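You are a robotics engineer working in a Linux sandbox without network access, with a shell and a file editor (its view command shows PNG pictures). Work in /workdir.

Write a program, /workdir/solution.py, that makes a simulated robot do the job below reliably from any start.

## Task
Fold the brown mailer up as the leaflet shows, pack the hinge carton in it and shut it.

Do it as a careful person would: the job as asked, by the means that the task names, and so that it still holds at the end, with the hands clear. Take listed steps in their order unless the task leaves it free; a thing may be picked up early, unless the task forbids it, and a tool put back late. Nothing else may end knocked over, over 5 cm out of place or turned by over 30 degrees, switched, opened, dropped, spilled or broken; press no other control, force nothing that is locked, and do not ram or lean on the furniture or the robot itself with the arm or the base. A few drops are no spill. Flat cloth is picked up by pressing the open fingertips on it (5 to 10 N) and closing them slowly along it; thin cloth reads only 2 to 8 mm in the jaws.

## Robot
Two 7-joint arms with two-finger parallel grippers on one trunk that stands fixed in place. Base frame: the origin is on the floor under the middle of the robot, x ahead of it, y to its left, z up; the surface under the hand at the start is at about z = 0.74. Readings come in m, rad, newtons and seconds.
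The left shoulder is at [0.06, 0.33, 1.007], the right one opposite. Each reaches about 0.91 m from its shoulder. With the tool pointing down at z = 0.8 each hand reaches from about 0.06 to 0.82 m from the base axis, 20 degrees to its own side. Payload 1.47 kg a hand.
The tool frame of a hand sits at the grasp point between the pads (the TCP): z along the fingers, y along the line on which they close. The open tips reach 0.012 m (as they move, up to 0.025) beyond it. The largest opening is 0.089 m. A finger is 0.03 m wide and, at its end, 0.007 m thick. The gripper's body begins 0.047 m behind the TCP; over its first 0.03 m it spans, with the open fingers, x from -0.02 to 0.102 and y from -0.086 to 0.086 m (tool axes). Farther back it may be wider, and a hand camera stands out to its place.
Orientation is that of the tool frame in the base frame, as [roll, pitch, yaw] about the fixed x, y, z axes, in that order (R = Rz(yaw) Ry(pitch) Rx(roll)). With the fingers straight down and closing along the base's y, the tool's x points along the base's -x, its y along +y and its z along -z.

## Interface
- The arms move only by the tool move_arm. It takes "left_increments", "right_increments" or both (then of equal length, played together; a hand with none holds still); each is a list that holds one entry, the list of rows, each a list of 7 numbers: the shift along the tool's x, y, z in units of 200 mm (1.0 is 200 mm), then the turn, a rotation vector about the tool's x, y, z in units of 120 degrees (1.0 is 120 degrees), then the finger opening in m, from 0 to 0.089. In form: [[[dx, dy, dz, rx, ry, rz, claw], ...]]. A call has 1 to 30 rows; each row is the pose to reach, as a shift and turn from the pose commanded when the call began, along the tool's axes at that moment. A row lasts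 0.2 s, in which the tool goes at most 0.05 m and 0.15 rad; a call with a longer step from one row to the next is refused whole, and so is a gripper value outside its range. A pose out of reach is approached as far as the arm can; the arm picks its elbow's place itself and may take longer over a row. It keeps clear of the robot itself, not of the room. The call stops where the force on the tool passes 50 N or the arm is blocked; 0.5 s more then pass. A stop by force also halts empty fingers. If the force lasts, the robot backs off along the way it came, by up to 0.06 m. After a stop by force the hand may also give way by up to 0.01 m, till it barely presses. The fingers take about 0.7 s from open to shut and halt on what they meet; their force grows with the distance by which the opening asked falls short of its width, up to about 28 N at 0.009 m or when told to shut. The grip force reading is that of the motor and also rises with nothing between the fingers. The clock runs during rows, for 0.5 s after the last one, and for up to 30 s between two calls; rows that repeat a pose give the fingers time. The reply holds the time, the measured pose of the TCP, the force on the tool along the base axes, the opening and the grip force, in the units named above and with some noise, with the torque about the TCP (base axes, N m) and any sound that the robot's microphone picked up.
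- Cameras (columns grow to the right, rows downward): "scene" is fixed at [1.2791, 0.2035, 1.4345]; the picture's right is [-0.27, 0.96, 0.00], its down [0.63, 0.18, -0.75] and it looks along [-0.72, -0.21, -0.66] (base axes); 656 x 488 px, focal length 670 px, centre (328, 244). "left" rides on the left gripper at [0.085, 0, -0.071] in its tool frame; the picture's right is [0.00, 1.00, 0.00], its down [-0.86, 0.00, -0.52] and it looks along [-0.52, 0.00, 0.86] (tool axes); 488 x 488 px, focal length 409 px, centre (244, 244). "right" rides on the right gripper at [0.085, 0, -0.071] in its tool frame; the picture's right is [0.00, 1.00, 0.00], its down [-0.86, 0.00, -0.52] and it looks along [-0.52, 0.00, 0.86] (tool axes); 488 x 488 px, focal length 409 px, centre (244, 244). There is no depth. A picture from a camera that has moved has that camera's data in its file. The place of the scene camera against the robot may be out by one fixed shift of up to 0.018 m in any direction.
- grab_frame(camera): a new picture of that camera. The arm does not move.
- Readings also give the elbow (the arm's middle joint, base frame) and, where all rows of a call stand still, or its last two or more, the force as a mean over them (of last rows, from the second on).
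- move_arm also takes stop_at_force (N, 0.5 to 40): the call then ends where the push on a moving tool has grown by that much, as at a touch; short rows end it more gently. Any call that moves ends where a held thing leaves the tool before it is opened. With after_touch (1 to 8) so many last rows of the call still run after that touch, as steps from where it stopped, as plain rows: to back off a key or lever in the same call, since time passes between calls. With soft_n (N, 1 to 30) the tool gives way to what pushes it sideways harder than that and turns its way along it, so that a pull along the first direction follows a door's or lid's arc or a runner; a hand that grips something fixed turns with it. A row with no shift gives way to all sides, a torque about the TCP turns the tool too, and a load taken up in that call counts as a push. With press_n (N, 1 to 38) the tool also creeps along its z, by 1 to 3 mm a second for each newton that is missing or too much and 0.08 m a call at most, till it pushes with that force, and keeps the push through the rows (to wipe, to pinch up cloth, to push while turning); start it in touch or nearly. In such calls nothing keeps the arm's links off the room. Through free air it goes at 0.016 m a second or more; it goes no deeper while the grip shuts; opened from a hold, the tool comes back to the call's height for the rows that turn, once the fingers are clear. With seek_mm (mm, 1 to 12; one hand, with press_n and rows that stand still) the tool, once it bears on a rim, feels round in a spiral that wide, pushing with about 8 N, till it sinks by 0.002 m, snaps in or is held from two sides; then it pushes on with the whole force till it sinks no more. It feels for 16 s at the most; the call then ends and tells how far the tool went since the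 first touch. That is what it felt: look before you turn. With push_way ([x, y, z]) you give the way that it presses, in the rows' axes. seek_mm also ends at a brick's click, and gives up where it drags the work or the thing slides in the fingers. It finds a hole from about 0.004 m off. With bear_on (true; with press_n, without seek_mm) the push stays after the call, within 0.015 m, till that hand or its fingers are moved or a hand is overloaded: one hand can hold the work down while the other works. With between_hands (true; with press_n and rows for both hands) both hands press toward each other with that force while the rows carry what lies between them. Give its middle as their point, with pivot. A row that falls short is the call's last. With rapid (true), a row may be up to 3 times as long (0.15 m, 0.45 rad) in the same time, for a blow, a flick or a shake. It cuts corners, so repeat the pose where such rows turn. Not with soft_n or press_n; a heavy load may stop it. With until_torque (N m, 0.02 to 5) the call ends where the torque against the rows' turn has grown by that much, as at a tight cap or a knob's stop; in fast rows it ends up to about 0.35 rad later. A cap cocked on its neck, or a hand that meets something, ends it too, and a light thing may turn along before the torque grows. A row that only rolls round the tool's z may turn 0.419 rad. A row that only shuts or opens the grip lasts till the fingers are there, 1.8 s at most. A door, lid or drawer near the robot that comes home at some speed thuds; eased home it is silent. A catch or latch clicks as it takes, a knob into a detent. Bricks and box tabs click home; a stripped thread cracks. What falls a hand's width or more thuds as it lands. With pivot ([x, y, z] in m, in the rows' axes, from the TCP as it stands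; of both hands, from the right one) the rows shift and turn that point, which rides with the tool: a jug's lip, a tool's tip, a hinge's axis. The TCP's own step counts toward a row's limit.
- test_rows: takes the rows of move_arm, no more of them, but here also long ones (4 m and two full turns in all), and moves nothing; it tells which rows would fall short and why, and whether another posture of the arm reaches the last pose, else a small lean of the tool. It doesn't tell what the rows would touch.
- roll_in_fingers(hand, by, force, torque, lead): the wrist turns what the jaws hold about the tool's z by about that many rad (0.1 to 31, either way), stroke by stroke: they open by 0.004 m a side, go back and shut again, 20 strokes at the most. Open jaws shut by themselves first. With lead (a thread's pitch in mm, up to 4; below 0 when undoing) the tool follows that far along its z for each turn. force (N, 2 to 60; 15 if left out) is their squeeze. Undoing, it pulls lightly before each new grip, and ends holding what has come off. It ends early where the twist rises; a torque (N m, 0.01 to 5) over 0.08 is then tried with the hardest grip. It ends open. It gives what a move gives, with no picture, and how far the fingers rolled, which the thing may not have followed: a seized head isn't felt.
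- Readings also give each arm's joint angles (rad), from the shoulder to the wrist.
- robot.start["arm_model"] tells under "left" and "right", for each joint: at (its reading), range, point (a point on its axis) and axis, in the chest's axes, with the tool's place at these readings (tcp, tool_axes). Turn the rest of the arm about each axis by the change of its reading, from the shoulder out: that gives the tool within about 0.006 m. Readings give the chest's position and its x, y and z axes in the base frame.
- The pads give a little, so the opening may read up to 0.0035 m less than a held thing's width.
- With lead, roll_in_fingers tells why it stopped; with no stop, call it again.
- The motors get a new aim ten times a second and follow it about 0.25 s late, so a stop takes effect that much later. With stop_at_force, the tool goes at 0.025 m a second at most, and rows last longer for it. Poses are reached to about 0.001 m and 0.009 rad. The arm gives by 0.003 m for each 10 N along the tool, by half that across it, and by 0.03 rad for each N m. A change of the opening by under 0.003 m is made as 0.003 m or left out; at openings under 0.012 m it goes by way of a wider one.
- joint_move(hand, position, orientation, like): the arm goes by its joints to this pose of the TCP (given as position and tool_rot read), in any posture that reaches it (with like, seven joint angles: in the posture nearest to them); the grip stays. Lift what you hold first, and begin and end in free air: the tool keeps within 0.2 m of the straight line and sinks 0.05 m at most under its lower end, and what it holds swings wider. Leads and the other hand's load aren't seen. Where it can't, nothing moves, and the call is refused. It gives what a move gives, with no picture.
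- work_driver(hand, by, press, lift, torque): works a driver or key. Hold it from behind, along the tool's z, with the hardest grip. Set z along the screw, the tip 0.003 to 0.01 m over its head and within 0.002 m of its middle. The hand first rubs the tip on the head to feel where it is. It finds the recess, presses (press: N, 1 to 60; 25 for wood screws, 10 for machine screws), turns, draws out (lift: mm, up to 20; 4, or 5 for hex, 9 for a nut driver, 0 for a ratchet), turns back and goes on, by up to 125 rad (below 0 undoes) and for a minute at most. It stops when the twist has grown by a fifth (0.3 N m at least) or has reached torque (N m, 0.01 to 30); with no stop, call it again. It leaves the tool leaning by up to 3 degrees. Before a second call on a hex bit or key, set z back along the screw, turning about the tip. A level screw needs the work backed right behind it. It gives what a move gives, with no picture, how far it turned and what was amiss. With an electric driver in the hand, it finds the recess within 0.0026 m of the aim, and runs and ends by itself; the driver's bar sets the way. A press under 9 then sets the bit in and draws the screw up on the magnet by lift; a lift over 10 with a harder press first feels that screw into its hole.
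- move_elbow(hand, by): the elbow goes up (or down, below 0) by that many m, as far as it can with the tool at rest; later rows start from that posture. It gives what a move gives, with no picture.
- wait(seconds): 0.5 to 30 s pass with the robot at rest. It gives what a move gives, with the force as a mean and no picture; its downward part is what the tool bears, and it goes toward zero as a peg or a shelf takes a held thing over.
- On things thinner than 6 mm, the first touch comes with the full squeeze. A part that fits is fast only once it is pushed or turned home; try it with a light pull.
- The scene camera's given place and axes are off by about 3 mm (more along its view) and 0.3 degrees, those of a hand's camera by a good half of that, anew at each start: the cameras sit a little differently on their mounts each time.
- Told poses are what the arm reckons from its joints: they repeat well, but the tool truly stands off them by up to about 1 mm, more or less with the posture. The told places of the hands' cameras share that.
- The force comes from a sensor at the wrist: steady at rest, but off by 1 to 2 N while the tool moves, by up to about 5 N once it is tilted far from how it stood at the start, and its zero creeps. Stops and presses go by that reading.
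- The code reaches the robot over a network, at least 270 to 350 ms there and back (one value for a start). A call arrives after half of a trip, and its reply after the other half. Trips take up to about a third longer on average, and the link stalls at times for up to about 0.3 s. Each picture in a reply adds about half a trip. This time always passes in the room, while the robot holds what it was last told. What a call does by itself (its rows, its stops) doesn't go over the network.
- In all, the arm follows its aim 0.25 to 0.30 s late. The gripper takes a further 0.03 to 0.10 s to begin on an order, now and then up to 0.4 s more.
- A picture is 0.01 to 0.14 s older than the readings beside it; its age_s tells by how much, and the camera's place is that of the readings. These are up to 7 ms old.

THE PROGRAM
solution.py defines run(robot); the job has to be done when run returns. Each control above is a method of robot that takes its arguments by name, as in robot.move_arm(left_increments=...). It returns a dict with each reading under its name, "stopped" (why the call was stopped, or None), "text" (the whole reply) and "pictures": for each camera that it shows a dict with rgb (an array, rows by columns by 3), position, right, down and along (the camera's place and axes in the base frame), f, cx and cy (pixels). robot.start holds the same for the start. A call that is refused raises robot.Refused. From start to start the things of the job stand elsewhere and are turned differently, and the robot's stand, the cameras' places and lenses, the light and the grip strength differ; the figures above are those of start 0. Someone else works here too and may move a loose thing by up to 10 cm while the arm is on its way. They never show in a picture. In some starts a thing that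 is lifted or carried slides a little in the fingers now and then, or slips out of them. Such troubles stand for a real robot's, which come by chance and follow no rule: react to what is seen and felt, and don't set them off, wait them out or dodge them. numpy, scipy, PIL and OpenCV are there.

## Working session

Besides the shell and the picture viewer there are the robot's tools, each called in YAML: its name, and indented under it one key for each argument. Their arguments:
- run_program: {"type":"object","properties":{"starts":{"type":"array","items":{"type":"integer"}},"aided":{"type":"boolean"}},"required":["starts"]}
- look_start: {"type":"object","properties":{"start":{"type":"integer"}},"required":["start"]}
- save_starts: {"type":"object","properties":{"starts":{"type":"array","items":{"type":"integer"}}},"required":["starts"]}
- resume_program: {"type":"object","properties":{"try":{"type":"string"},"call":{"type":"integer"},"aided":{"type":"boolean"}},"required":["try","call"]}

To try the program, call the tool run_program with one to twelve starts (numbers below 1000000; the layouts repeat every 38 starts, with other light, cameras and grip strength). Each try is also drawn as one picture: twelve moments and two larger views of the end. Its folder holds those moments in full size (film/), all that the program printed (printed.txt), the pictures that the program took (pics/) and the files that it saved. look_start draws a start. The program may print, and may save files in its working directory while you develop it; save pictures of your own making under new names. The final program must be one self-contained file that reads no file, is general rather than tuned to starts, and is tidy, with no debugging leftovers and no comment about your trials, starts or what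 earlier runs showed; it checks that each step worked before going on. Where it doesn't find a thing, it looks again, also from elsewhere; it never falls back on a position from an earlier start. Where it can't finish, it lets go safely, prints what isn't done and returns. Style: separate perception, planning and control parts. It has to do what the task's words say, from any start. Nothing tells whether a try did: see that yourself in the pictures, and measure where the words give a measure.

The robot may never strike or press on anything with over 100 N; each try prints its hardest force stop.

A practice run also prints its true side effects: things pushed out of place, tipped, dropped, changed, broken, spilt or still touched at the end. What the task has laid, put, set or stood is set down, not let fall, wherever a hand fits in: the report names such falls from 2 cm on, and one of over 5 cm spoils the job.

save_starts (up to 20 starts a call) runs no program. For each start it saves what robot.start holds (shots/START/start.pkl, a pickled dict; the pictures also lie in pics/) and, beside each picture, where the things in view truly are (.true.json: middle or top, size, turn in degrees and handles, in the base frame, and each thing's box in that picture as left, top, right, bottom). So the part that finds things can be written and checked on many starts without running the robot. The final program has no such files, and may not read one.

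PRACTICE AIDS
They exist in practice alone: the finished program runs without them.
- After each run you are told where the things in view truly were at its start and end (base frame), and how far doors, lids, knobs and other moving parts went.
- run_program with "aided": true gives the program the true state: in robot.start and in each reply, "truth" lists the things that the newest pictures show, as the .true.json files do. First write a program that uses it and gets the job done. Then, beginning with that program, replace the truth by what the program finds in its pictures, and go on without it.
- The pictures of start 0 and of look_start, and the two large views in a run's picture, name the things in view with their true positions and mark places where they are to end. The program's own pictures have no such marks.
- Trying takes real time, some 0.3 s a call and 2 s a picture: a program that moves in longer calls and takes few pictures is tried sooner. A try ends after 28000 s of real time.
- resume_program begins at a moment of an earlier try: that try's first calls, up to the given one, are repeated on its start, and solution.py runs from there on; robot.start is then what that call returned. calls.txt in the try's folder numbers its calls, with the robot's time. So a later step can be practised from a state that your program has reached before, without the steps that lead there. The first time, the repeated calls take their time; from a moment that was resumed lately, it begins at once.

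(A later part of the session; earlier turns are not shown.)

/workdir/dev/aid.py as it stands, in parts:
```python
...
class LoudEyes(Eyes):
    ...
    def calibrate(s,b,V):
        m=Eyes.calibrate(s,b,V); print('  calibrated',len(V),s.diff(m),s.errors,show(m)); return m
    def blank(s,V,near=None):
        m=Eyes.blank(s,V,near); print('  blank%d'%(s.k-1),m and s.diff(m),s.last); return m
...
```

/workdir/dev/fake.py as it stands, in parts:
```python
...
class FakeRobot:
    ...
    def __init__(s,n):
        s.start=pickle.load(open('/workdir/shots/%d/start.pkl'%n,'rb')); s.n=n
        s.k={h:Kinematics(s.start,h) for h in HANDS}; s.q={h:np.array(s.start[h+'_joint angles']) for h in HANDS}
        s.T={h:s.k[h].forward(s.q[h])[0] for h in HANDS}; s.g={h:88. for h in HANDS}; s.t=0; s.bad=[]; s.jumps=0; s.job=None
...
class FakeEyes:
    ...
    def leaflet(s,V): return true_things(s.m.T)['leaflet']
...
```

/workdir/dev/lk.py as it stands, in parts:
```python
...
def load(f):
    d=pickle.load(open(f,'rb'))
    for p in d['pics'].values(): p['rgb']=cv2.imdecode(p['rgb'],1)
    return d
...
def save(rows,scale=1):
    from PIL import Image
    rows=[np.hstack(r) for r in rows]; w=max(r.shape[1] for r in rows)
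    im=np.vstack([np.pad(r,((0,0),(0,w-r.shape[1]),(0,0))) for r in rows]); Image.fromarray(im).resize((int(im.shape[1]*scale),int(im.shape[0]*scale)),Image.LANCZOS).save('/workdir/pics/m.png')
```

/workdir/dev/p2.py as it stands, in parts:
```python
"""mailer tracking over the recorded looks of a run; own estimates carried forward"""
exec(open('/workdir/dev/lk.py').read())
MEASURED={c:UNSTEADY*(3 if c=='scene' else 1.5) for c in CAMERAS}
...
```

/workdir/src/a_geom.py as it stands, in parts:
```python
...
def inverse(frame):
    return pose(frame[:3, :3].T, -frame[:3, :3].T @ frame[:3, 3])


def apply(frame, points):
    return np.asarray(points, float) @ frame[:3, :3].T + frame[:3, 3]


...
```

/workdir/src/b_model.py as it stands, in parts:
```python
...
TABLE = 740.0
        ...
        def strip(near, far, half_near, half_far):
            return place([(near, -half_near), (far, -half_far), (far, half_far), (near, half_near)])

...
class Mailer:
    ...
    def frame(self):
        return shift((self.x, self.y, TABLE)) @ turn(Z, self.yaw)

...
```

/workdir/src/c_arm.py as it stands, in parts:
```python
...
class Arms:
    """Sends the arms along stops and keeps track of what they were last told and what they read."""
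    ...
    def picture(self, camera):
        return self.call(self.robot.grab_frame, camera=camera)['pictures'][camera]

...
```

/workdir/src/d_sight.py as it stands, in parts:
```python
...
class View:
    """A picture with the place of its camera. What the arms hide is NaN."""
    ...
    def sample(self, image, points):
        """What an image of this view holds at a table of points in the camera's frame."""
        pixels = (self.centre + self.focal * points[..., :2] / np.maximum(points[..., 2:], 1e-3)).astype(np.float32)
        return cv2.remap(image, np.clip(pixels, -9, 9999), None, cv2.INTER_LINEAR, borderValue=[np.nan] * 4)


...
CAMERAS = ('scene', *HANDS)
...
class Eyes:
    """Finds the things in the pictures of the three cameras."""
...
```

run_program:
  starts: [9,11,2,3,12,22]
  aided: true

```text
start 9: the program ran to its end; ended at 976 s after 444 calls; force stops 0; side effects: none; picture: runs/046_start9/film.png
truly, at the start (base frame, m): brown mailer middle [0.571, 0.079, 0.741], turned -148.0 degrees; hinge carton middle [0.822, -0.091, 0.753], turned -113.0 degrees; brown mailer inside top [0.573, 0.076, 0.743], turned -148.0 degrees; mailer leaflet middle [0.57, -0.298, 0.873], turned -179.0 degrees; brown mailer right back ear middle [0.52, -0.042, 0.741], turned to 0.0 degrees (shut 90.0, open 0.0); brown mailer right inner wall middle [0.426, -0.011, 0.741], turned to 0.0 degrees (shut 90.0, open 0.0); brown mailer right lid wing middle [0.571, -0.102, 0.741], turned to 0.0 degrees (shut 90.0, open 0.0); brown mailer right wall top middle [0.45, 0.004, 0.741], turned to -0.0 degrees (shut 90.0, open 0.0); brown mailer right outer wall middle [0.474, 0.019, 0.741], turned to -0.0 degrees (shut 90.0, open 0.0); brown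 mailer right front ear middle [0.44, 0.087, 0.741], turned to -0.0 degrees (shut 90.0, open 0.0); brown mailer back wall middle [0.612, 0.013, 0.741], turned to -0.0 degrees (shut 90.0, open 0.0); brown mailer lid middle [0.651, -0.051, 0.741], turned to -0.0 degrees (shut 90.0, open 0.0); brown mailer front wall middle [0.531, 0.144, 0.741], turned to 0.0 degrees (shut 90.0, open 0.0); brown mailer tuck flap middle [0.689, -0.112, 0.741], turned to -0.0 degrees (shut 90.0, open 0.0); brown mailer left front ear middle [0.622, 0.2, 0.741], turned to -0.0 degrees (shut 90.0, open 0.0); brown mailer left outer wall middle [0.668, 0.139, 0.741], turned to -0.0 degrees (shut 90.0, open 0.0)
truly, at the end (base frame, m): mailer leaflet middle [0.57, -0.298, 0.873], turned -179.0 degrees; brown mailer right wall top middle [0.481, 0.176, 0.793], turned to 90.3 degrees (shut 90.0, open 0.0); brown mailer right outer wall middle [0.481, 0.18, 0.767], turned to 89.4 degrees (shut 90.0, open 0.0); brown mailer right lid wing middle [0.481, 0.166, 0.772], turned to 95.9 degrees (shut 90.0, open 0.0); brown mailer lid middle [0.482, 0.091, 0.79], turned to 90.9 degrees (shut 90.0, open 0.0)
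truly, parts that move: brown mailer right back ear turns from 90 (shut) to 0 (open) degrees: 0 at the start, -1.2 to 169.2 on the way, 89.4 at the end; brown mailer right inner wall turns from 90 (shut) to 0 (open) degrees: 0 at the start, 0 to 99.7 on the way, 88.9 at the end; brown mailer right lid wing turns from 90 (shut) to 0 (open) degrees: 0 at the start, -9 to 172 on the way, 95.9 at the end; brown mailer right wall top turns from 90 (shut) to 0 (open) degrees: -0 at the start, -0 to 99.5 on the way, 90.3 at the end; brown mailer right outer wall turns from 90 (shut) to 0 (open) degrees: -0 at the start, -0.6 to 90.5 on the way, 89.4 at the end; brown mailer right front ear turns from 90 (shut) to 0 (open) degrees: -0 at the start, -1.2 to 172 on the way, 89.4 at the end; brown mailer back wall turns from 90 (shut) to 0 (open) degrees: -0 at the start, -0 to 122.1 on the way, 91.4 at the end; brown mailer lid turns from 90 (shut) to 0 (open) degrees: -0 at the start, -1.8 to 90.9 on the way, 90.9 at the end
DONE (480.9 90.9 -88.9) front=90 back=88 lid=93 tuck=89 fe+=88 be+=89 w+=98 o+=91 t+=91 i+=88 fe-=88 be-=88 w-=94 o-=89 t-=91 i-=88 []

start 11: the program ran to its end; ended at 912 s after 448 calls; force stops 0; side effects: none; picture: runs/046_start11/film.png
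truly, at the start (base frame, m): brown mailer middle [0.536, 0.232, 0.741], turned -152.0 degrees; hinge carton middle [0.86, 0.157, 0.753], turned -18.0 degrees; brown mailer inside top [0.538, 0.228, 0.743], turned -152.0 degrees; mailer leaflet middle [0.55, -0.154, 0.873], turned 180.0 degrees; brown mailer right lid wing middle [0.524, 0.052, 0.741], turned to 0.0 degrees (shut 90.0, open 0.0); brown mailer front wall middle [0.5, 0.299, 0.741], turned to 0.0 degrees (shut 90.0, open 0.0); brown mailer right back ear middle [0.477, 0.114, 0.741], turned to 0.0 degrees (shut 90.0, open 0.0); brown mailer left front ear middle [0.594, 0.349, 0.741], turned to -0.0 degrees (shut 90.0, open 0.0); brown mailer tuck flap middle [0.642, 0.034, 0.741], turned to -0.0 degrees (shut 90.0, open 0.0); brown mailer right front ear middle [0.406, 0.248, 0.741], turned to -0.0 degrees (shut 90.0, open 0.0); brown mailer lid middle [0.608, 0.097, 0.741], turned to -0.0 degrees (shut 90.0, open 0.0); brown mailer right inner wall middle [0.385, 0.151, 0.741], turned to 0.0 degrees (shut 90.0, open 0.0); brown mailer right wall top middle [0.41, 0.164, 0.741], turned to -0.0 degrees (shut 90.0, open 0.0); brown mailer right outer wall middle [0.435, 0.178, 0.741], turned to -0.0 degrees (shut 90.0, open 0.0); brown mailer back wall middle [0.572, 0.164, 0.741], turned to -0.0 degrees (shut 90.0, open 0.0); brown mailer left outer wall middle [0.636, 0.286, 0.741], turned to -0.0 degrees (shut 90.0, open 0.0)
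truly, at the end (base frame, m): brown mailer right wall top middle [0.503, 0.317, 0.793], turned to 89.5 degrees (shut 90.0, open 0.0); brown mailer right lid wing middle [0.501, 0.308, 0.772], turned to 93.9 degrees (shut 90.0, open 0.0); brown mailer lid middle [0.482, 0.235, 0.79], turned to 91.0 degrees (shut 90.0, open 0.0); brown mailer right outer wall middle [0.504, 0.321, 0.767], turned to 89.4 degrees (shut 90.0, open 0.0); brown mailer back wall middle [0.433, 0.247, 0.767], turned to 91.4 degrees (shut 90.0, open 0.0); brown mailer left wall top middle [0.461, 0.152, 0.793], turned to 88.4 degrees (shut 90.0, open 0.0); brown mailer tuck flap middle [0.53, 0.223, 0.766], turned to 88.5 degrees (shut 90.0, open 0.0); brown mailer front wall middle [0.533, 0.222, 0.767], turned to 89.1 degrees (shut 90.0, open 0.0); mailer leaflet middle [0.55, -0.154, 0.873], turned 180.0 degrees; brown mailer left inner wall middle [0.462, 0.156, 0.768], turned to 90.8 degrees (shut 90.0, open 0.0); brown mailer left outer wall middle [0.461, 0.149, 0.767], turned to 89.4 degrees (shut 90.0, open 0.0); square brown tile middle [0.46, -0.585, 0.746], turned 0.0 degrees; mosaic sample middle [0.66, -0.501, 0.817], turned 0.0 degrees; small white tile middle [0.375, -0.61, 0.746], turned 0.0 degrees
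truly, parts that move: brown mailer right lid wing turns from 90 (shut) to 0 (open) degrees: 0 at the start, -12.7 to 172 on the way, 93.9 at the end; brown mailer front wall turns from 90 (shut) to 0 (open) degrees: 0 at the start, 0 to 133.6 on the way, 89.1 at the end; brown mailer right back ear turns from 90 (shut) to 0 (open) degrees: 0 at the start, -1.2 to 171.6 on the way, 89.4 at the end; brown mailer left front ear turns from 90 (shut) to 0 (open) degrees: -0 at the start, -0.5 to 171.5 on the way, 89.4 at the end; brown mailer tuck flap turns from 90 (shut) to 0 (open) degrees: -0 at the start, -0 to 119.5 on the way, 88.5 at the end; brown mailer right front ear turns from 90 (shut) to 0 (open) degrees: -0 at the start, -0.4 to 170 on the way, 89.4 at the end; brown mailer lid turns from 90 (shut) to 0 (open) degrees: -0 at the start, -1.4 to 91 on the way, 91 at the end; brown mailer right inner wall turns from 90 (shut) to 0 (open) degrees: 0 at the start, 0 to 109.5 on the way, 89.7 at the end
DONE (482.7 234.1 -104.2) front=90 back=84 lid=99 tuck=90 fe+=88 be+=90 w+=92 o+=89 t+=91 i+=88 fe-=88 be-=88 w-=94 o-=90 t-=91 i-=88 []

start 2: the program ran to its end; ended at 743 s after 352 calls; force stops 0; side effects: none; picture: runs/046_start2/film.png
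truly, at the start (base frame, m): brown mailer middle [0.612, 0.033, 0.741], turned 174.0 degrees; hinge carton middle [0.872, -0.114, 0.753], turned -47.0 degrees; brown mailer inside top [0.612, 0.029, 0.743], turned 174.0 degrees; brown mailer right front ear middle [0.513, 0.119, 0.741], turned to -0.0 degrees (shut 90.0, open 0.0); brown mailer right inner wall middle [0.442, 0.05, 0.741], turned to 0.0 degrees (shut 90.0, open 0.0); brown mailer right wall top middle [0.47, 0.047, 0.741], turned to -0.0 degrees (shut 90.0, open 0.0); brown mailer right outer wall middle [0.499, 0.044, 0.741], turned to -0.0 degrees (shut 90.0, open 0.0); brown mailer front wall middle [0.62, 0.109, 0.741], turned to 0.0 degrees (shut 90.0, open 0.0); brown mailer right back ear middle [0.498, -0.031, 0.741], turned to 0.0 degrees (shut 90.0, open 0.0); brown mailer right lid wing middle [0.502, -0.11, 0.741], turned to 0.0 degrees (shut 90.0, open 0.0); mailer leaflet middle [0.6, -0.354, 0.873], turned 180.0 degrees; brown mailer tuck flap middle [0.589, -0.19, 0.741], turned to -0.0 degrees (shut 90.0, open 0.0); brown mailer lid middle [0.597, -0.119, 0.741], turned to -0.0 degrees (shut 90.0, open 0.0); brown mailer back wall middle [0.604, -0.044, 0.741], turned to -0.0 degrees (shut 90.0, open 0.0); brown mailer left front ear middle [0.726, 0.098, 0.741], turned to -0.0 degrees (shut 90.0, open 0.0); brown mailer left lid wing middle [0.691, -0.129, 0.741], turned to 0.0 degrees (shut 90.0, open 0.0)
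truly, at the end (base frame, m): mailer leaflet middle [0.6, -0.354, 0.873], turned 180.0 degrees; brown mailer right wall top middle [0.485, 0.121, 0.792], turned to 91.3 degrees (shut 90.0, open 0.0); brown mailer right outer wall middle [0.485, 0.124, 0.767], turned to 89.4 degrees (shut 90.0, open 0.0); brown mailer right lid wing middle [0.485, 0.111, 0.772], turned to 94.5 degrees (shut 90.0, open 0.0)
truly, parts that move: brown mailer right front ear turns from 90 (shut) to 0 (open) degrees: -0 at the start, -0.5 to 171.6 on the way, 89.4 at the end; brown mailer right inner wall turns from 90 (shut) to 0 (open) degrees: 0 at the start, -29.7 to 103.3 on the way, 87.9 at the end; brown mailer right wall top turns from 90 (shut) to 0 (open) degrees: -0 at the start, -13.3 to 99.2 on the way, 91.3 at the end; brown mailer right outer wall turns from 90 (shut) to 0 (open) degrees: -0 at the start, -0.1 to 90.7 on the way, 89.4 at the end; brown mailer front wall turns from 90 (shut) to 0 (open) degrees: 0 at the start, 0 to 133.4 on the way, 89 at the end; brown mailer right back ear turns from 90 (shut) to 0 (open) degrees: 0 at the start, -1.4 to 167.2 on the way, 89.4 at the end; brown mailer right lid wing turns from 90 (shut) to 0 (open) degrees: 0 at the start, -8.7 to 172 on the way, 94.5 at the end; brown mailer tuck flap turns from 90 (shut) to 0 (open) degrees: -0 at the start, -0 to 128 on the way, 88.8 at the end
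DONE (483.8 35.3 -91.1) front=89 back=88 lid=93 tuck=120 fe+=88 be+=89 w+=94 o+=90 t+=91 i+=88 fe-=88 be-=88 w-=94 o-=90 t-=91 i-=88 []

start 3: the program ran to its end; ended at 577 s after 251 calls; force stops 0; side effects: rb box on the floor; picture: runs/046_start3/film.png
truly, at the start (base frame, m): brown mailer middle [0.59, -0.043, 0.741], turned 170.0 degrees; hinge carton middle [0.761, -0.188, 0.753], turned 154.0 degrees; brown mailer inside top [0.59, -0.047, 0.743], turned 170.0 degrees; brown mailer right lid wing middle [0.47, -0.178, 0.741], turned to 0.0 degrees (shut 90.0, open 0.0); mailer leaflet middle [0.543, -0.396, 0.873], turned 179.0 degrees; brown mailer right front ear middle [0.498, 0.05, 0.741], turned to -0.0 degrees (shut 90.0, open 0.0); brown mailer right back ear middle [0.472, -0.099, 0.741], turned to 0.0 degrees (shut 90.0, open 0.0); brown mailer tuck flap middle [0.552, -0.264, 0.741], turned to -0.0 degrees (shut 90.0, open 0.0); brown mailer lid middle [0.564, -0.194, 0.741], turned to -0.0 degrees (shut 90.0, open 0.0); brown mailer right inner wall middle [0.422, -0.014, 0.741], turned to 0.0 degrees (shut 90.0, open 0.0); brown mailer right wall top middle [0.449, -0.019, 0.741], turned to -0.0 degrees (shut 90.0, open 0.0); brown mailer right outer wall middle [0.478, -0.024, 0.741], turned to -0.0 degrees (shut 90.0, open 0.0); brown mailer back wall middle [0.577, -0.119, 0.741], turned to -0.0 degrees (shut 90.0, open 0.0); brown mailer front wall middle [0.603, 0.032, 0.741], turned to 0.0 degrees (shut 90.0, open 0.0); brown mailer left lid wing middle [0.658, -0.211, 0.741], turned to 0.0 degrees (shut 90.0, open 0.0); brown mailer left back ear middle [0.683, -0.136, 0.741], turned to 0.0 degrees (shut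 90.0, open 0.0)
truly, at the end (base frame, m): hinge carton middle [0.761, -0.188, 0.753], turned 154.0 degrees; mailer leaflet middle [0.543, -0.396, 0.873], turned 179.0 degrees
truly, parts that move: brown mailer right lid wing turns from 90 (shut) to 0 (open) degrees: 0 at the start, 0 to 0.2 on the way, 0.1 at the end; brown mailer right front ear turns from 90 (shut) to 0 (open) degrees: -0 at the start, -0.6 to 170.1 on the way, 86.9 at the end; brown mailer right back ear turns from 90 (shut) to 0 (open) degrees: 0 at the start, -1.3 to 169.3 on the way, 87.9 at the end; brown mailer tuck flap turns from 90 (shut) to 0 (open) degrees: -0 at the start, -0 to 2 on the way, 1.1 at the end; brown mailer lid turns from 90 (shut) to 0 (open) degrees: -0 at the start, -0.1 to 6 on the way, -0.1 at the end; brown mailer right inner wall turns from 90 (shut) to 0 (open) degrees: 0 at the start, 0 to 13.7 on the way, 1.3 at the end; brown mailer right wall top turns from 90 (shut) to 0 (open) degrees: -0 at the start, -0 to 21.3 on the way, 8.5 at the end; brown mailer right outer wall turns from 90 (shut) to 0 (open) degrees: -0 at the start, -0.1 to 85.6 on the way, 39.5 at the end
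GAVE UP the mailer is not to be seen ['Trouble with the right inner wall: the mailer is not to be seen', 'Trouble with the right inner wall: the double wall has not come together']

start 12: the program ran to its end; ended at 775 s after 374 calls; force stops 0; side effects: none; picture: runs/046_start12/film.png
truly, at the start (base frame, m): brown mailer middle [0.622, 0.167, 0.741], turned 173.0 degrees; hinge carton middle [0.807, -0.029, 0.753], turned 91.0 degrees; brown mailer inside top [0.621, 0.163, 0.743], turned 173.0 degrees; square brown tile middle [0.46, -0.635, 0.746], turned 0.0 degrees; mosaic sample middle [0.66, -0.551, 0.817], turned 0.0 degrees; square white tile middle [0.475, -0.72, 0.746], turned 0.0 degrees; small white tile middle [0.375, -0.66, 0.746], turned 0.0 degrees; short teal tile middle [0.403, -0.735, 0.746], turned 90.0 degrees; square teal tile middle [0.475, -0.805, 0.746], turned 0.0 degrees; laying grid middle [0.66, -0.765, 0.748], turned 0.0 degrees; brown mailer right inner wall middle [0.452, 0.188, 0.741], turned to 0.0 degrees (shut 90.0, open 0.0); short brown tile middle [0.335, -0.805, 0.746], turned 90.0 degrees; brown mailer right wall top middle [0.48, 0.185, 0.741], turned to -0.0 degrees (shut 90.0, open 0.0); brown mailer right front ear middle [0.525, 0.256, 0.741], turned to -0.0 degrees (shut 90.0, open 0.0); brown mailer right outer wall middle [0.509, 0.181, 0.741], turned to -0.0 degrees (shut 90.0, open 0.0); brown mailer right back ear middle [0.506, 0.106, 0.741], turned to 0.0 degrees (shut 90.0, open 0.0)
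truly, at the end (base frame, m): brown mailer right wall top middle [0.489, 0.273, 0.793], turned to 88.0 degrees (shut 90.0, open 0.0); brown mailer right lid wing middle [0.487, 0.264, 0.772], turned to 94.2 degrees (shut 90.0, open 0.0); brown mailer right outer wall middle [0.49, 0.277, 0.767], turned to 89.4 degrees (shut 90.0, open 0.0); mailer leaflet middle [0.55, -0.204, 0.873], turned 180.0 degrees; brown mailer lid middle [0.469, 0.191, 0.79], turned to 91.3 degrees (shut 90.0, open 0.0); brown mailer back wall middle [0.42, 0.203, 0.767], turned to 91.4 degrees (shut 90.0, open 0.0); brown mailer tuck flap middle [0.517, 0.179, 0.766], turned to 88.2 degrees (shut 90.0, open 0.0); brown mailer front wall middle [0.52, 0.178, 0.767], turned to 89.1 degrees (shut 90.0, open 0.0); brown mailer left wall top middle [0.449, 0.108, 0.793], turned to 82.1 degrees (shut 90.0, open 0.0); brown mailer left inner wall middle [0.45, 0.111, 0.769], turned to 97.0 degrees (shut 90.0, open 0.0); brown mailer left outer wall middle [0.448, 0.105, 0.767], turned to 89.5 degrees (shut 90.0, open 0.0); mosaic sample middle [0.66, -0.551, 0.817], turned 0.0 degrees; square brown tile middle [0.46, -0.635, 0.746], turned 0.0 degrees
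truly, parts that move: brown mailer right inner wall turns from 90 (shut) to 0 (open) degrees: 0 at the start, 0 to 104.9 on the way, 91.2 at the end; brown mailer right wall top turns from 90 (shut) to 0 (open) degrees: -0 at the start, -0 to 88.4 on the way, 88 at the end; brown mailer right front ear turns from 90 (shut) to 0 (open) degrees: -0 at the start, -0.7 to 171.3 on the way, 89.4 at the end; brown mailer right outer wall turns from 90 (shut) to 0 (open) degrees: -0 at the start, -0 to 90.5 on the way, 89.4 at the end; brown mailer right back ear turns from 90 (shut) to 0 (open) degrees: 0 at the start, -1.2 to 168.6 on the way, 89.4 at the end; brown mailer front wall turns from 90 (shut) to 0 (open) degrees: 0 at the start, 0 to 132.1 on the way, 89.1 at the end; brown mailer back wall turns from 90 (shut) to 0 (open) degrees: -0 at the start, -0 to 122.2 on the way, 91.4 at the end; brown mailer lid turns from 90 (shut) to 0 (open) degrees: -0 at the start, -1.4 to 91.3 on the way, 91.3 at the end
DONE (468.9 190.6 -103.5) front=90 back=85 lid=99 tuck=90 fe+=88 be+=90 w+=94 o+=90 t+=91 i+=88 fe-=88 be-=88 w-=95 o-=91 t-=91 i-=88 []

start 22: the program ran to its end; ended at 769 s after 374 calls; force stops 0; side effects: none; picture: runs/046_start22/film.png
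truly, at the start (base frame, m): brown mailer middle [0.59, 0.059, 0.741], turned 148.0 degrees; hinge carton middle [0.815, -0.093, 0.753], turned -14.0 degrees; brown mailer inside top [0.588, 0.055, 0.743], turned 148.0 degrees; mailer leaflet middle [0.54, -0.303, 0.873], turned 180.0 degrees; brown mailer tuck flap middle [0.472, -0.132, 0.741], turned to -0.0 degrees (shut 90.0, open 0.0); brown mailer lid middle [0.51, -0.071, 0.741], turned to -0.0 degrees (shut 90.0, open 0.0); brown mailer right lid wing middle [0.428, -0.022, 0.741], turned to 0.0 degrees (shut 90.0, open 0.0); brown mailer right inner wall middle [0.444, 0.148, 0.741], turned to 0.0 degrees (shut 90.0, open 0.0); brown mailer left lid wing middle [0.591, -0.122, 0.741], turned to 0.0 degrees (shut 90.0, open 0.0); brown mailer right wall top middle [0.468, 0.134, 0.741], turned to -0.0 degrees (shut 90.0, open 0.0); brown mailer right outer wall middle [0.493, 0.118, 0.741], turned to -0.0 degrees (shut 90.0, open 0.0); brown mailer right front ear middle [0.538, 0.179, 0.741], turned to -0.0 degrees (shut 90.0, open 0.0); brown mailer back wall middle [0.549, -0.007, 0.741], turned to -0.0 degrees (shut 90.0, open 0.0); brown mailer right back ear middle [0.459, 0.05, 0.741], turned to 0.0 degrees (shut 90.0, open 0.0); brown mailer left back ear middle [0.641, -0.062, 0.741], turned to 0.0 degrees (shut 90.0, open 0.0); brown mailer front wall middle [0.63, 0.124, 0.741], turned to 0.0 degrees (shut 90.0, open 0.0)
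truly, at the end (base frame, m): mailer leaflet middle [0.54, -0.303, 0.873], turned 180.0 degrees; brown mailer right wall top middle [0.508, 0.168, 0.792], turned to 90.8 degrees (shut 90.0, open 0.0); brown mailer right outer wall middle [0.509, 0.171, 0.767], turned to 89.4 degrees (shut 90.0, open 0.0); brown mailer right lid wing middle [0.505, 0.159, 0.772], turned to 94.2 degrees (shut 90.0, open 0.0); brown mailer right inner wall middle [0.507, 0.164, 0.768], turned to 88.4 degrees (shut 90.0, open 0.0); brown mailer lid middle [0.485, 0.086, 0.79], turned to 91.2 degrees (shut 90.0, open 0.0); brown mailer back wall middle [0.436, 0.099, 0.767], turned to 91.4 degrees (shut 90.0, open 0.0)
truly, parts that move: brown mailer tuck flap turns from 90 (shut) to 0 (open) degrees: -0 at the start, -0 to 126.8 on the way, 88.3 at the end; brown mailer lid turns from 90 (shut) to 0 (open) degrees: -0 at the start, -1.5 to 91.2 on the way, 91.2 at the end; brown mailer right lid wing turns from 90 (shut) to 0 (open) degrees: 0 at the start, -9.1 to 172 on the way, 94.2 at the end; brown mailer right inner wall turns from 90 (shut) to 0 (open) degrees: 0 at the start, 0 to 99.4 on the way, 88.4 at the end; brown mailer left lid wing turns from 90 (shut) to 0 (open) degrees: 0 at the start, 0 to 172 on the way, 95 at the end; brown mailer right wall top turns from 90 (shut) to 0 (open) degrees: -0 at the start, -0 to 98.9 on the way, 90.8 at the end; brown mailer right outer wall turns from 90 (shut) to 0 (open) degrees: -0 at the start, -0 to 90.5 on the way, 89.4 at the end; brown mailer right front ear turns from 90 (shut) to 0 (open) degrees: -0 at the start, -0.8 to 170.7 on the way, 89.4 at the end
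DONE (486.1 85.2 -105.5) front=91 back=90 lid=93 tuck=75 fe+=90 be+=91 w+=94 o+=89 t+=91 i+=88 fe-=88 be-=88 w-=93 o-=91 t-=91 i-=88 []
```

```bash
cd /workdir; grep -h -e calibrated runs/046_start*/log.txt | cut -c1-50; grep -v '^   [0-9]' runs/046_start3/log.txt | cut -c1-150 | sed -n '8,60p'; awk '/^-- 9 /,0' runs/046_start3/log.txt | cut -c1-170 | head -50
```

```text
  calibrated 9 err -0.2 -1.1 0.2 {'scene': array([
  calibrated 9 err -0.7 0.6 -0.1 {'scene': array([
  calibrated 11 err 1.0 0.1 0.3 {'scene': array([-
  calibrated 11 err 0.1 -0.5 0.5 {'scene': array([
  calibrated 11 err -0.7 -0.3 0.1 {'scene': array(
  calibrated 11 err -0.7 0.8 -0.3 {'scene': array(
-- 0 front wall t=33
  see5 t=49 err -0.5 1.3 -0.0 1588/0.97/0.9  (590 -42 -10) 
  see6 t=93 err -1.0 -0.5 -0.2 3492/0.88/0.7 front=71(71) (589 -45 -10) 
-- 1 back wall's crease t=93
  see7 t=102 err -0.7 1.4 -0.3 1809/0.98/0.9  (590 -43 -10) 
  see8 t=119 err 1.2 -0.9 0.2 1902/0.84/0.9  (479 -7 -90) 
   (break_back rates 0.78)
  see9 t=146 err 0.5 -1.0 -0.1 1455/0.68/0.9 back=28(27) (479 -7 -90) 
-- 2 back wall t=146
  see10 t=181 err -0.2 -1.4 0.0 2517/0.86/0.8 front=72(71) back=64(64) (479 -6 -90) 
-- 3 right back ear t=181
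  see11 t=206 err 0.5 -1.3 0.0 1846/0.82/0.9  (479 15 -90) 
  see12 t=224 err 0.6 -1.2 -0.1 1835/0.85/0.9 back=53(54) be+=87(87) (479 14 -90) 
-- 4 right front ear t=224
  see13 t=243 err 0.7 -0.9 -0.1 1829/0.84/0.9 fe+=88(90) (479 14 -90) 
-- 5 right outer wall t=243
  see14 t=274 err -0.3 -1.3 -0.1 1661/0.83/1.0 o+=42(41) t+=12(12) (479 15 -90) 
-- 6 left back ear t=274
   (wall_hold rates 0.65)
  see15 t=308 err 0.1 -1.5 -0.1 1738/0.83/0.9 back=45(46) be-=88(89) (479 15 -90) TILT 1
-- 7 left front ear t=308
  see16 t=326 err -0.1 -1.4 -0.1 1707/0.81/0.9 fe-=88(88) (480 15 -90) TILT 1
-- 8 left outer wall t=326
  see17 t=358 err 0.1 -1.4 -0.1 1646/0.81/0.9 o-=43(42) t-=9(9) (480 15 -90) TILT 1
-- 9 right inner wall t=358
  see18 NONE 416/0.24/1.6
  see19 NONE 492/0.33/1.4
Trouble with the right inner wall: the mailer is not to be seen
  see20 t=423 err 0.6 -1.6 -0.3 3204/0.81/0.7 front=73(91) back=61(93) fe-=88(98) (476 15 -91) 
  see21 t=428 err 0.4 -1.3 -0.2 2291/0.84/0.8  (477 16 -91) 
  see22 t=453 err -0.3 -0.7 -0.0 1910/0.84/0.9 front=72(72) back=61(64) (462 34 -87) 
Trouble with the right inner wall: the double wall has not come together
  see23 NONE 153/0.06/2.8
  see24 NONE 91/0.03/4.7
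  see25 NONE 31/0.02/4.8
-- 9 right inner wall t=358
   362 l[-177.6  -59.3  258.4] F[ 0.5  0.2 -0.2] g0.0 box [-0.1  1. ] 0 t1 
   370 l[-82.5  -2.6  41.6] F[-0.4 -5.  15.7] g0.0 box [-0.1  1. ] 0 t0 back=89 be-=92
   371 l[-82.3  -2.2  41.4] F[ 0.5 -2.5 17.9] g0.0 box [-0.1  1. ] 0 t0 
   372 l[-82.3  -2.1  41.4] F[ 0.  -1.  17.4] g0.0 box [-0.1  1. ] 0 t0 fe-=90
   375 r[ 39.7  51.8 135.8] F[-0.4  0.6 -0.1] g20.0/0N box [-2.1 -0. ] 0 t12 back=92 fe-=95 be-=102
   377 r[ 41.3  51.7 148.6] F[-0.3  0.8  0. ] g88.0 box [-2.1 -0. ] 0 t13 
  see18 NONE 416/0.24/1.6
  see19 NONE 492/0.33/1.4
Trouble with the right inner wall: the mailer is not to be seen
   408 l[-85.3  -1.1 157.9] F[0.2 0.3 0.4] g0.0 box [-1.1 -2. ] -1 t0 front=72 back=64 fe-=87 be-=89
   416 l[-364.6  -79.9  359.8] F[0.3 0.6 0.4] g88.4 box [-1.1 -2. ] -1 t0 
  see20 t=423 err 0.6 -1.6 -0.3 3204/0.81/0.7 front=73(91) back=61(93) fe-=88(98) (476 15 -91) 
   426 r[179.4 -52.2 259.2] F[-0.5  0.8  0.3] g43.6/0N box [-0.6  1.6] 0 t0 o+=39
  see21 t=428 err 0.4 -1.3 -0.2 2291/0.84/0.8  (477 16 -91) 
   432 r[30.3 60.1 66.8] F[-0.3  0.7  0.4] g43.6/0N box [-0.6  1.6] 0 t0 
   434 r[23.4 60.7 19.1] F[-0.4  0.8  0.7] g43.6/0N box [-0.6  1.6] 0 t0 
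   437 r[23.8 51.6 18.4] F[-0.3  0.4  0.8] g2.8 box [-0.5  0.6] 0 t0 front=90 back=61
   438 l[-176.2  -60.6  258.1] F[0.6 0.2 0.1] g0.0 box [-0.5  0.6] 0 t0 
   445 l[-83.1  -1.7  41. ] F[-0.2 -3.2 14.4] g0.0 box [-0.5  0.6] 0 t0 back=88 be-=91
   446 l[-82.7  -1.2  40.7] F[-0.5 -1.4 17.8] g0.0 box [-0.5  0.6] 0 t0 
   447 l[-82.4  -0.7  40.4] F[ 0.3 -1.2 19.1] g0.0 box [-0.5  0.6] 0 t0 
   449 r[ 40.7  51.7 136.1] F[-0.4  0.7  0.1] g20.0/0N box [-18.2 -13.8] 4 t0 front=72 back=64 o+=35 be-=89
   451 r[ 41.7  52.  149. ] F[-0.6  0.5  0.3] g88.0 box [-18.2 -13.8] 4 t0 
  see22 t=453 err -0.3 -0.7 -0.0 1910/0.84/0.9 front=72(72) back=61(64) (462 34 -87) 
   457 r[193.8 -55.3 258.9] F[-0.2  0.9  0.3] g0.0 box [0.3 0.7] 0 t0 
   466 r[81.  24.7 88.8] F[-0.3  1.1 -0.2] g0.0 box [-95.   56.7] -37 t41 back=61 fe+=67 be+=79 o+=29 t+=10 o-=40
   472 r[70.4 12.5 25.6] F[-0.1  0.8  0.4] g46.4/0N box [-96.   55.8] -37 t42 
   474 r[68.1 12.8  6.5] F[-0.2  0.7  0.3] g43.2/0N box [-94.   55.7] -37 t44 fe+=69 be+=77 o+=24
   476 r[74.4 13.2  6.6] F[-0.4  0.7  0.4] g32.4/0N box [-94.   55.7] -37 t44 
   477 r[76.8 12.9  6.3] F[-0.2  1.   0.1] g26.4/0N box [-94.   55.7] -37 t44 
   478 r[79.4 12.8  6. ] F[-0.5  0.7  0.2] g21.2/0N box [-94.   55.7] -37 t44 
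   480 r[81.6 13.   6.1] F[-0.3  1.   0.2] g17.2/0N box [-94.   55.7] -37 t44 
   482 r[83.8 13.   6.2] F[-0.6  0.7  0.1] g13.2/0N box [-94.   55.7] -37 t44 
   483 r[85.3 12.8  6.3] F[-0.5  0.8  0.2] g8.8/0N box [-94.   56.7] -37 t44 
   484 r[85.3 12.6  6.8] F[-0.6  0.7  0.2] g0.0 box [-94.   56.7] -37 t44 
Trouble with the right inner wall: the double wall has not come together
   486 l[-66.3  15.7 148.8] F[ 0.2 -0.  -0.7] g0.0 HEARD thud box [81.9 48.6] 14 t11 
   489 r[ 86.   12.4 128.6] F[-0.6  0.8  0.4] g50.4 box [169.6  42. ] 33 t0 
   496 l[-348.3  -44.1  358.6] F[0.3 0.5 0. ] g87.6 box [169.6  42. ] 33 t0 
   501 r[411.3 -83.7 359.1] F[-0.4  0.7  0.5] g88.4 box [169.6  42. ] 33 t0 
  see23 NONE 153/0.06/2.8
  see24 NONE 91/0.03/4.7
  see25 NONE 31/0.02/4.8
```

```bash
cd /workdir; cat > dev/p8.py <<'EOF'
"""top views of the table"""
exec(open('/workdir/dev/lk.py').read())
ims=[]
for n in map(int,sys.argv[1:]):
    s=pickle.load(open('shots/%d/start.pkl'%n,'rb')); a=Arms(type('R',(),{'start':s}))
    V=[View(c,s['pictures'][c],a) for c in CAMERAS]; e=Eyes(a); e.leaflet(V); b=e.calibrate(e.blank(V),V); e.leaflet(V); foot=e.leaflet_state[1]
    xs=np.arange(900,200,-3.); ys=foot+np.arange(520,-20,-3.)
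    G=np.dstack(np.broadcast_arrays(xs[:,None],ys,TABLE)); im=np.zeros((*G.shape[:2],3))
    for v in (V[0],V[1]):
        P=apply(inverse(v.frame(e.errors)),G); c=v.sample(v.colour,P); k=np.isfinite(v.sample(v.tints['brown'],P)); im[k]=c[k]
    im=im.astype(np.uint8); im[:,int((520-400)/3)]=(255,0,0); im[int((900-400)/3)]=(255,0,0); im[:,-1]=0; cv2.putText(im,str(n),(3,14),0,.5,(255,0,255),2); ims.append(im)
save([ims[k:k+8] for k in range(0,len(ims),8)])
EOF
OMP_NUM_THREADS=1 python dev/p8.py $(seq 0 23)
```

```text
(no output)
```

View /workdir/pics/m.png

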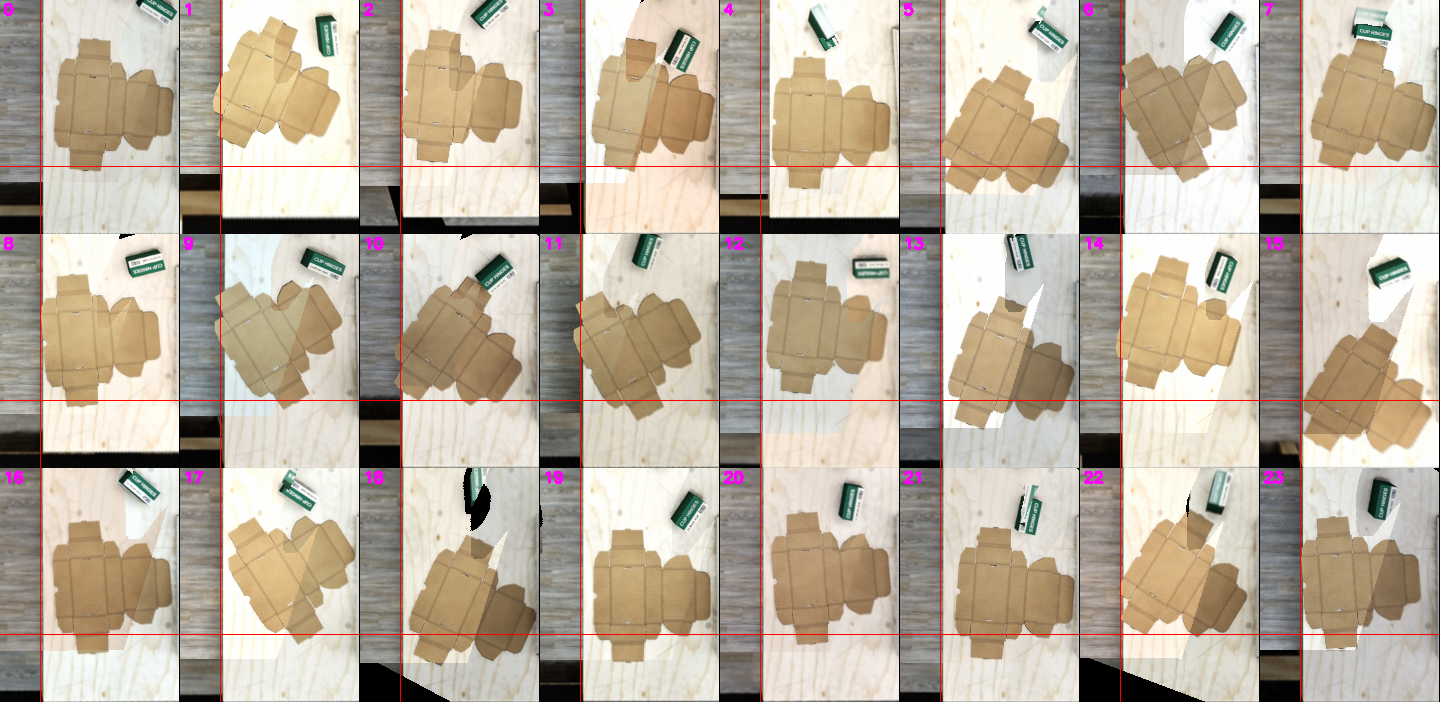

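```bash
cd /workdir; cat > dev/lg.py <<'EOF'
"""short account of runs: repeated steps, troubles, poor looks"""
import sys,re,glob
for f in sorted(glob.glob('/workdir/runs/%s*/log.txt'%sys.argv[1])):
    out=[]; step=''; worst=0
    for l in open(f):
        l=l.strip()
        if l.startswith('--'): step=l.split()[1]
        m=re.match(r'see\d+ t=\d+ err (\S+) (\S+) (\S+) (\d+)/(\S+)/(\S+) (.*)',l); bad=False
        if m:
            bad=max(abs(float(m[1])),abs(float(m[2])))>2.6 or abs(float(m[3]))>1 or float(m[5])<.66 or 'TILT' in l
            bad|=any(abs(int(a)-int(b))>7 for n,a,b in re.findall(r'(\S+)=(-?\d+)\((-?\d+)\)',l) if n[:2] not in('t+','t-','i+','i-'))
        if bad or 'NONE' in l or 'None' in l or l.startswith('Trouble') or 'STOP' in l and 'left the tool' not in l and 'grown' not in l and 'touch' not in l or 'ELBOW' in l or 'thud' in l or 'short' in l: out.append('[%s] %s'%(step,l[:130]))
    print(f.split('/')[-2],'clicks',open(f).read().count('click')); print('\n'.join('   '+o for o in out[:int(sys.argv[2]) if len(sys.argv)>2 else 12]))
EOF
python dev/lg.py 046_start[129]; for s in 9 11; do grep -h '^--' runs/046_start$s/log.txt | sed 's/.*t=//' | tr '\n' ' '; echo; done
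```

```text
046_start11 clicks 2
   [1] ELBOW off 228 room 321 left [ -5.   6.   3.  19. -24.  -7.   6.] [-15.  11.  13.  24. -10.   5. -12.]
   [3] ELBOW off 29 room 129 right [ 7.  8.  1. 15.  6.  9. 23.] [ 9.  8. -1. 15.  8. 10. 22.]
   [11] see21 t=539 err 0.4 -0.4 0.0 1197/0.83/1.0 lid=8(0) o+=89(89) t-=80(71) i-=100(109) (481 235 -105)
   [11] see22 t=576 err 0.8 1.0 -0.0 2576/0.85/0.8 lid=8(0) o+=91(89) t-=80(73) i-=100(106) (482 234 -105)
   [11] see23 t=583 err 2.1 0.9 -0.1 1733/0.86/0.9 lid=8(0) t-=80(73) i-=100(106) (481 233 -105)
   [12] see26 t=646 err 0.9 1.0 0.1 2511/0.86/0.8 back=83(89) lid=9(0) o-=90(89) (483 234 -105)
   [13] see27 t=652 err 0.8 1.9 0.1 2172/0.90/0.8 lid=8(0) (484 234 -105)
   [13] see28 t=689 err 1.1 0.3 0.2 1219/0.88/1.0 back=83(89) lid=10(0) tuck=55(58) (483 234 -105)
   [14] see29 t=716 err 0.3 0.3 0.3 1191/0.87/1.0 back=83(89) lid=8(-1) w-=94(0) (483 234 -105)
   [15] see30 t=760 err 0.5 0.2 -0.1 1211/0.87/1.0 lid=7(-1) w+=91(94) (483 234 -105)
   [16] 780 l[-20.5 394.8  38.4] F[ 0.  -0.1  0. ] g0.0 STOP stopped in row 4 (left hand): the force on the tool changed by as much as was
   [16] 800 l[-109.2  306.    35.4] F[-0.2  0.   0. ] g0.0 STOP stopped in row 4 (left hand): the force on the tool changed by as much as 
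046_start12 clicks 2
   [3] ELBOW off 33 room 131 right [ 6.  7.  2. 17.  6.  9. 23.] [ 8.  7. -1. 17.  7.  9. 22.]
   [12] see21 t=507 err 0.5 -0.3 0.1 2467/0.84/0.8 lid=8(-0) t+=91(82) i+=88(97) o-=91(89) (481 188 -105)
   [13] see22 t=512 err 0.7 1.1 0.1 2091/0.89/0.9 lid=8(-0) t+=91(82) i+=88(97) (482 187 -105)
   [13] see23 t=549 err 0.5 0.5 0.4 1284/0.88/1.0 lid=9(0) tuck=55(57) t+=91(82) i+=88(97) (480 186 -105)
   [14] see24 t=577 err 0.7 0.3 0.4 1262/0.88/1.0 lid=8(-1) t+=91(82) i+=88(97) w-=94(94) (480 186 -105)
   [15] see25 t=622 err -0.8 -0.4 -0.1 1057/0.84/1.0 lid=7(-1) w+=93(94) t+=91(82) i+=88(97) (481 188 -105)
   [16] 641 r[119.7 382.7  35. ] F[-0.3 -0.8  0.4] g0.0 STOP stopped in row 4 (right hand): the force on the tool changed by as much as wa
   [16] 664 r[ 50.7 274.1  35. ] F[-0.3 -0.6  0.4] g0.0 STOP stopped in row 4 (right hand): the force on the tool changed by as much as wa
   [16] 707 l[-0.4  1.4 24.4] F[ 0.6 -0.8 -1.9] g50.1 STOP stopped in row 3 (left hand): the force on the tool changed by as much as was a
   [17] see35 t=734 err 0.4 -1.1 -0.6 1657/0.92/1.1 lid=8(-1) t+=91(82) i+=88(97) (463 192 -105)
   [17] see36 t=766 err 0.4 0.0 0.5 1512/0.76/0.9 back=85(91) lid=99(91) tuck=90(88) t+=91(82) i+=88(97) (469 191 -104)
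046_start2 clicks 2
   [16] 613 r[146.  404.1  37.8] F[0.5 0.  0.3] g0.0 STOP stopped in row 4 (right hand): the force on the tool changed by as much as was a
   [16] 632 r[ 73.4 301.2  34.9] F[ 0.4 -0.2  0.3] g0.0 STOP stopped in row 4 (right hand): the force on the tool changed by as much as wa
   [17] see35 t=734 err -0.4 0.8 -0.1 1822/0.92/0.8 lid=93(91) tuck=120(89) (484 35 -91)
046_start22 clicks 2
   [1] ELBOW off 93 room 313 left [-9.  5. 12. 24.  3.  2. 11.] [-4.  3.  7. 23. 10.  4.  6.]
   [16] 642 r[ 84.  378.6  34.7] F[ 1.2 -0.3  0.6] g0.0 STOP stopped in row 4 (right hand): the force on the tool changed by as much as wa
   [16] 660 r[ 28.8 261.3  34.7] F[ 0.8 -0.4  0.1] g0.0 STOP stopped in row 4 (right hand): the force on the tool changed by as much as wa
   [17] see37 t=760 err 0.5 1.3 0.5 1657/0.89/0.8 lid=93(91) tuck=75(88) (486 85 -106)
046_start9 clicks 2
   [1] ELBOW off 94 room 276 left [ 11.   5.  -9.  20. -21.  -6.  10.] [ 10.   2.  -5.  25.   5.   1. -16.]
   [16] 698 r[181.4 355.   34.6] F[-0.   0.1  0.3] g0.0 STOP stopped in row 4 (right hand): the force on the tool changed by as much as wa
   [16] 717 r[ 85.2 269.4  34.7] F[0.  0.  0.1] g0.0 STOP stopped in row 4 (right hand): the force on the tool changed by as much as was a
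   [17] see37 t=821 err -0.1 -2.2 0.1 1868/0.88/0.8 lid=93(90) tuck=63(89) (481 91 -89)
   [17] 828 r[176.1 -68.2 258.3] F[-0.2 -0.5  0.2] g0.0 box [0.1 2.2] -0 tNone
   [17] 835 l[-290.2  -75.2  349.6] F[-0.  -0.1 -0.4] g53.6 box [0.1 2.2] -0 tNone
   [17] see38 t=838 err -0.1 -0.2 -0.1 1340/0.83/0.9 tuck=65(89) w-=117(96) (483 91 -89)
   [17] see39 t=870 err 0.1 -2.1 0.1 1856/0.92/0.8 lid=92(90) tuck=63(89) (481 91 -89)
   [17] 878 r[176.8 -63.7 258.5] F[-0.1 -0.6 -0.1] g0.0 box [-0.1  2.1] -0 tNone
   [17] 885 l[-290.8  -75.   349.5] F[-0.  -0.1 -0.4] g53.6 box [-0.1  2.1] -0 tNone
   [17] see40 t=888 err 0.1 -0.1 -0.1 1341/0.84/0.9 tuck=65(89) w-=117(96) (483 91 -89)
   [17] see41 t=918 err 0.1 -2.2 0.0 1846/0.92/0.8 lid=92(91) tuck=63(89) (481 91 -89)
32 96 159 197 230 249 285 321 341 437 493 534 546 560 605 635 678 767 
31 95 163 213 262 282 314 346 366 428 487 528 610 646 689 716 760 850 
```

```bash
cd /workdir; for s in 11 12; do awk '/^-- 9 /,/^-- 13 /' runs/046_start$s/log.txt | grep -e '^--' -e HEARD -e 'g9\.' -e 'g8\.' -e ' 5[0-9]\.[0-9]\] F' -e ' 5[0-9]\. \] F' | cut -c1-130; echo; done
```

```text
-- 9 right inner wall t=428
   485 r[85.  13.1  6.6] F[-0.8 -0.6  0. ] g9.7/0N box [-0.2  1.7] 0 t0 t+=79 i+=101
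   487 r[85.2 13.   6.4] F[-0.3 -0.8  0.1] g9.2/27N box [-0.2  1.7] 0 t0 
-- 10 left inner wall t=487
   521 l[-79.3  12.7   6.6] F[-0.9  0.1  0.2] g22.1/2N STOP stopped in row 1 (left hand): the held thing left the tool; the comman
   526 l[-85.2  13.1   6.5] F[-0.4 -0.2  0.3] g9.7/7N box [-0.5 -0.2] 0 t0 o-=90 i-=110
   528 l[-85.2  13.1   6.3] F[-0.1 -0.   0.2] g9.2/28N box [-0.5 -0.2] 0 t0 
-- 11 right tab t=528
   533 r[83.5 10.3 55.1] F[ 3.  -2.8 11.7] g0.0 box [-0.5 -0.2] 0 t0 t+=89 i+=90
   557 r[85.  13.1  6.3] F[-0.3  0.   0.1] g9.7/2N box [-0.1 -0.5] -0 t0 
   559 r[85.  13.2  6.3] F[-0.1 -0.2  0.2] g9.2/27N box [-0.4  0.4] -0 t0 
   567 r[83.5 10.4 55.3] F[ 3.2 -3.2 10.9] g0.0 box [-0.1 -0.5] -0 t0 
   596 r[85.4 12.5  6.4] F[-0.3 -0.7 -0.1] g9.2/2N box [ 0.1 -0.7] 0 t0 
   598 r[85.4 12.5  6.4] F[-0.4 -0.6 -0.2] g9.2/27N box [ 0.1 -0.7] 0 t0 
   604 r[83.4 10.3 55.5] F[ 3.  -2.9 10.8] g0.0 box [ 0.1 -0.7] 0 t0 
-- 12 left tab t=610
   635 l[-85.5  13.1   6.2] F[-0.1  0.3  0.4] g9.2/14N box [-0.7 -0. ] 0 t0 
   640 l[-85.4  11.2  55.6] F[ 0.4 -5.4 16.6] g0.0 HEARD click box [-1.6 -0.3] 0 t0 front=89 back=89 t-=90 i-=90
-- 13 tuck t=646

-- 9 right inner wall t=381
   434 r[86.4 13.5  7.5] F[2.  0.2 3.8] g9.2/11N box [1.4 1.4] 0 t0 i+=109
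   440 r[86.3 13.5  7.4] F[2.1 0.4 3.7] g9.2/11N box [1.4 1.4] 0 t0 
-- 10 left inner wall t=440
   481 l[-86.   13.3   5.8] F[-0.9 -0.4 -0.6] g9.2/18N box [-0.2  0.2] 0 t0 t-=76
-- 11 right tab t=481
   486 r[83.3 10.5 56. ] F[ 3.9 -2.8 12.9] g0.0 HEARD click box [-0.2  0.2] 0 t0 t+=80 i+=99
-- 12 left tab t=492
   500 l[-85.2  10.9  55.2] F[ 1.1 -5.3 14.3] g0.0 HEARD click box [ 1.1 -0.3] -0 t0 back=89 t-=88 i-=91
-- 13 tuck t=507
```

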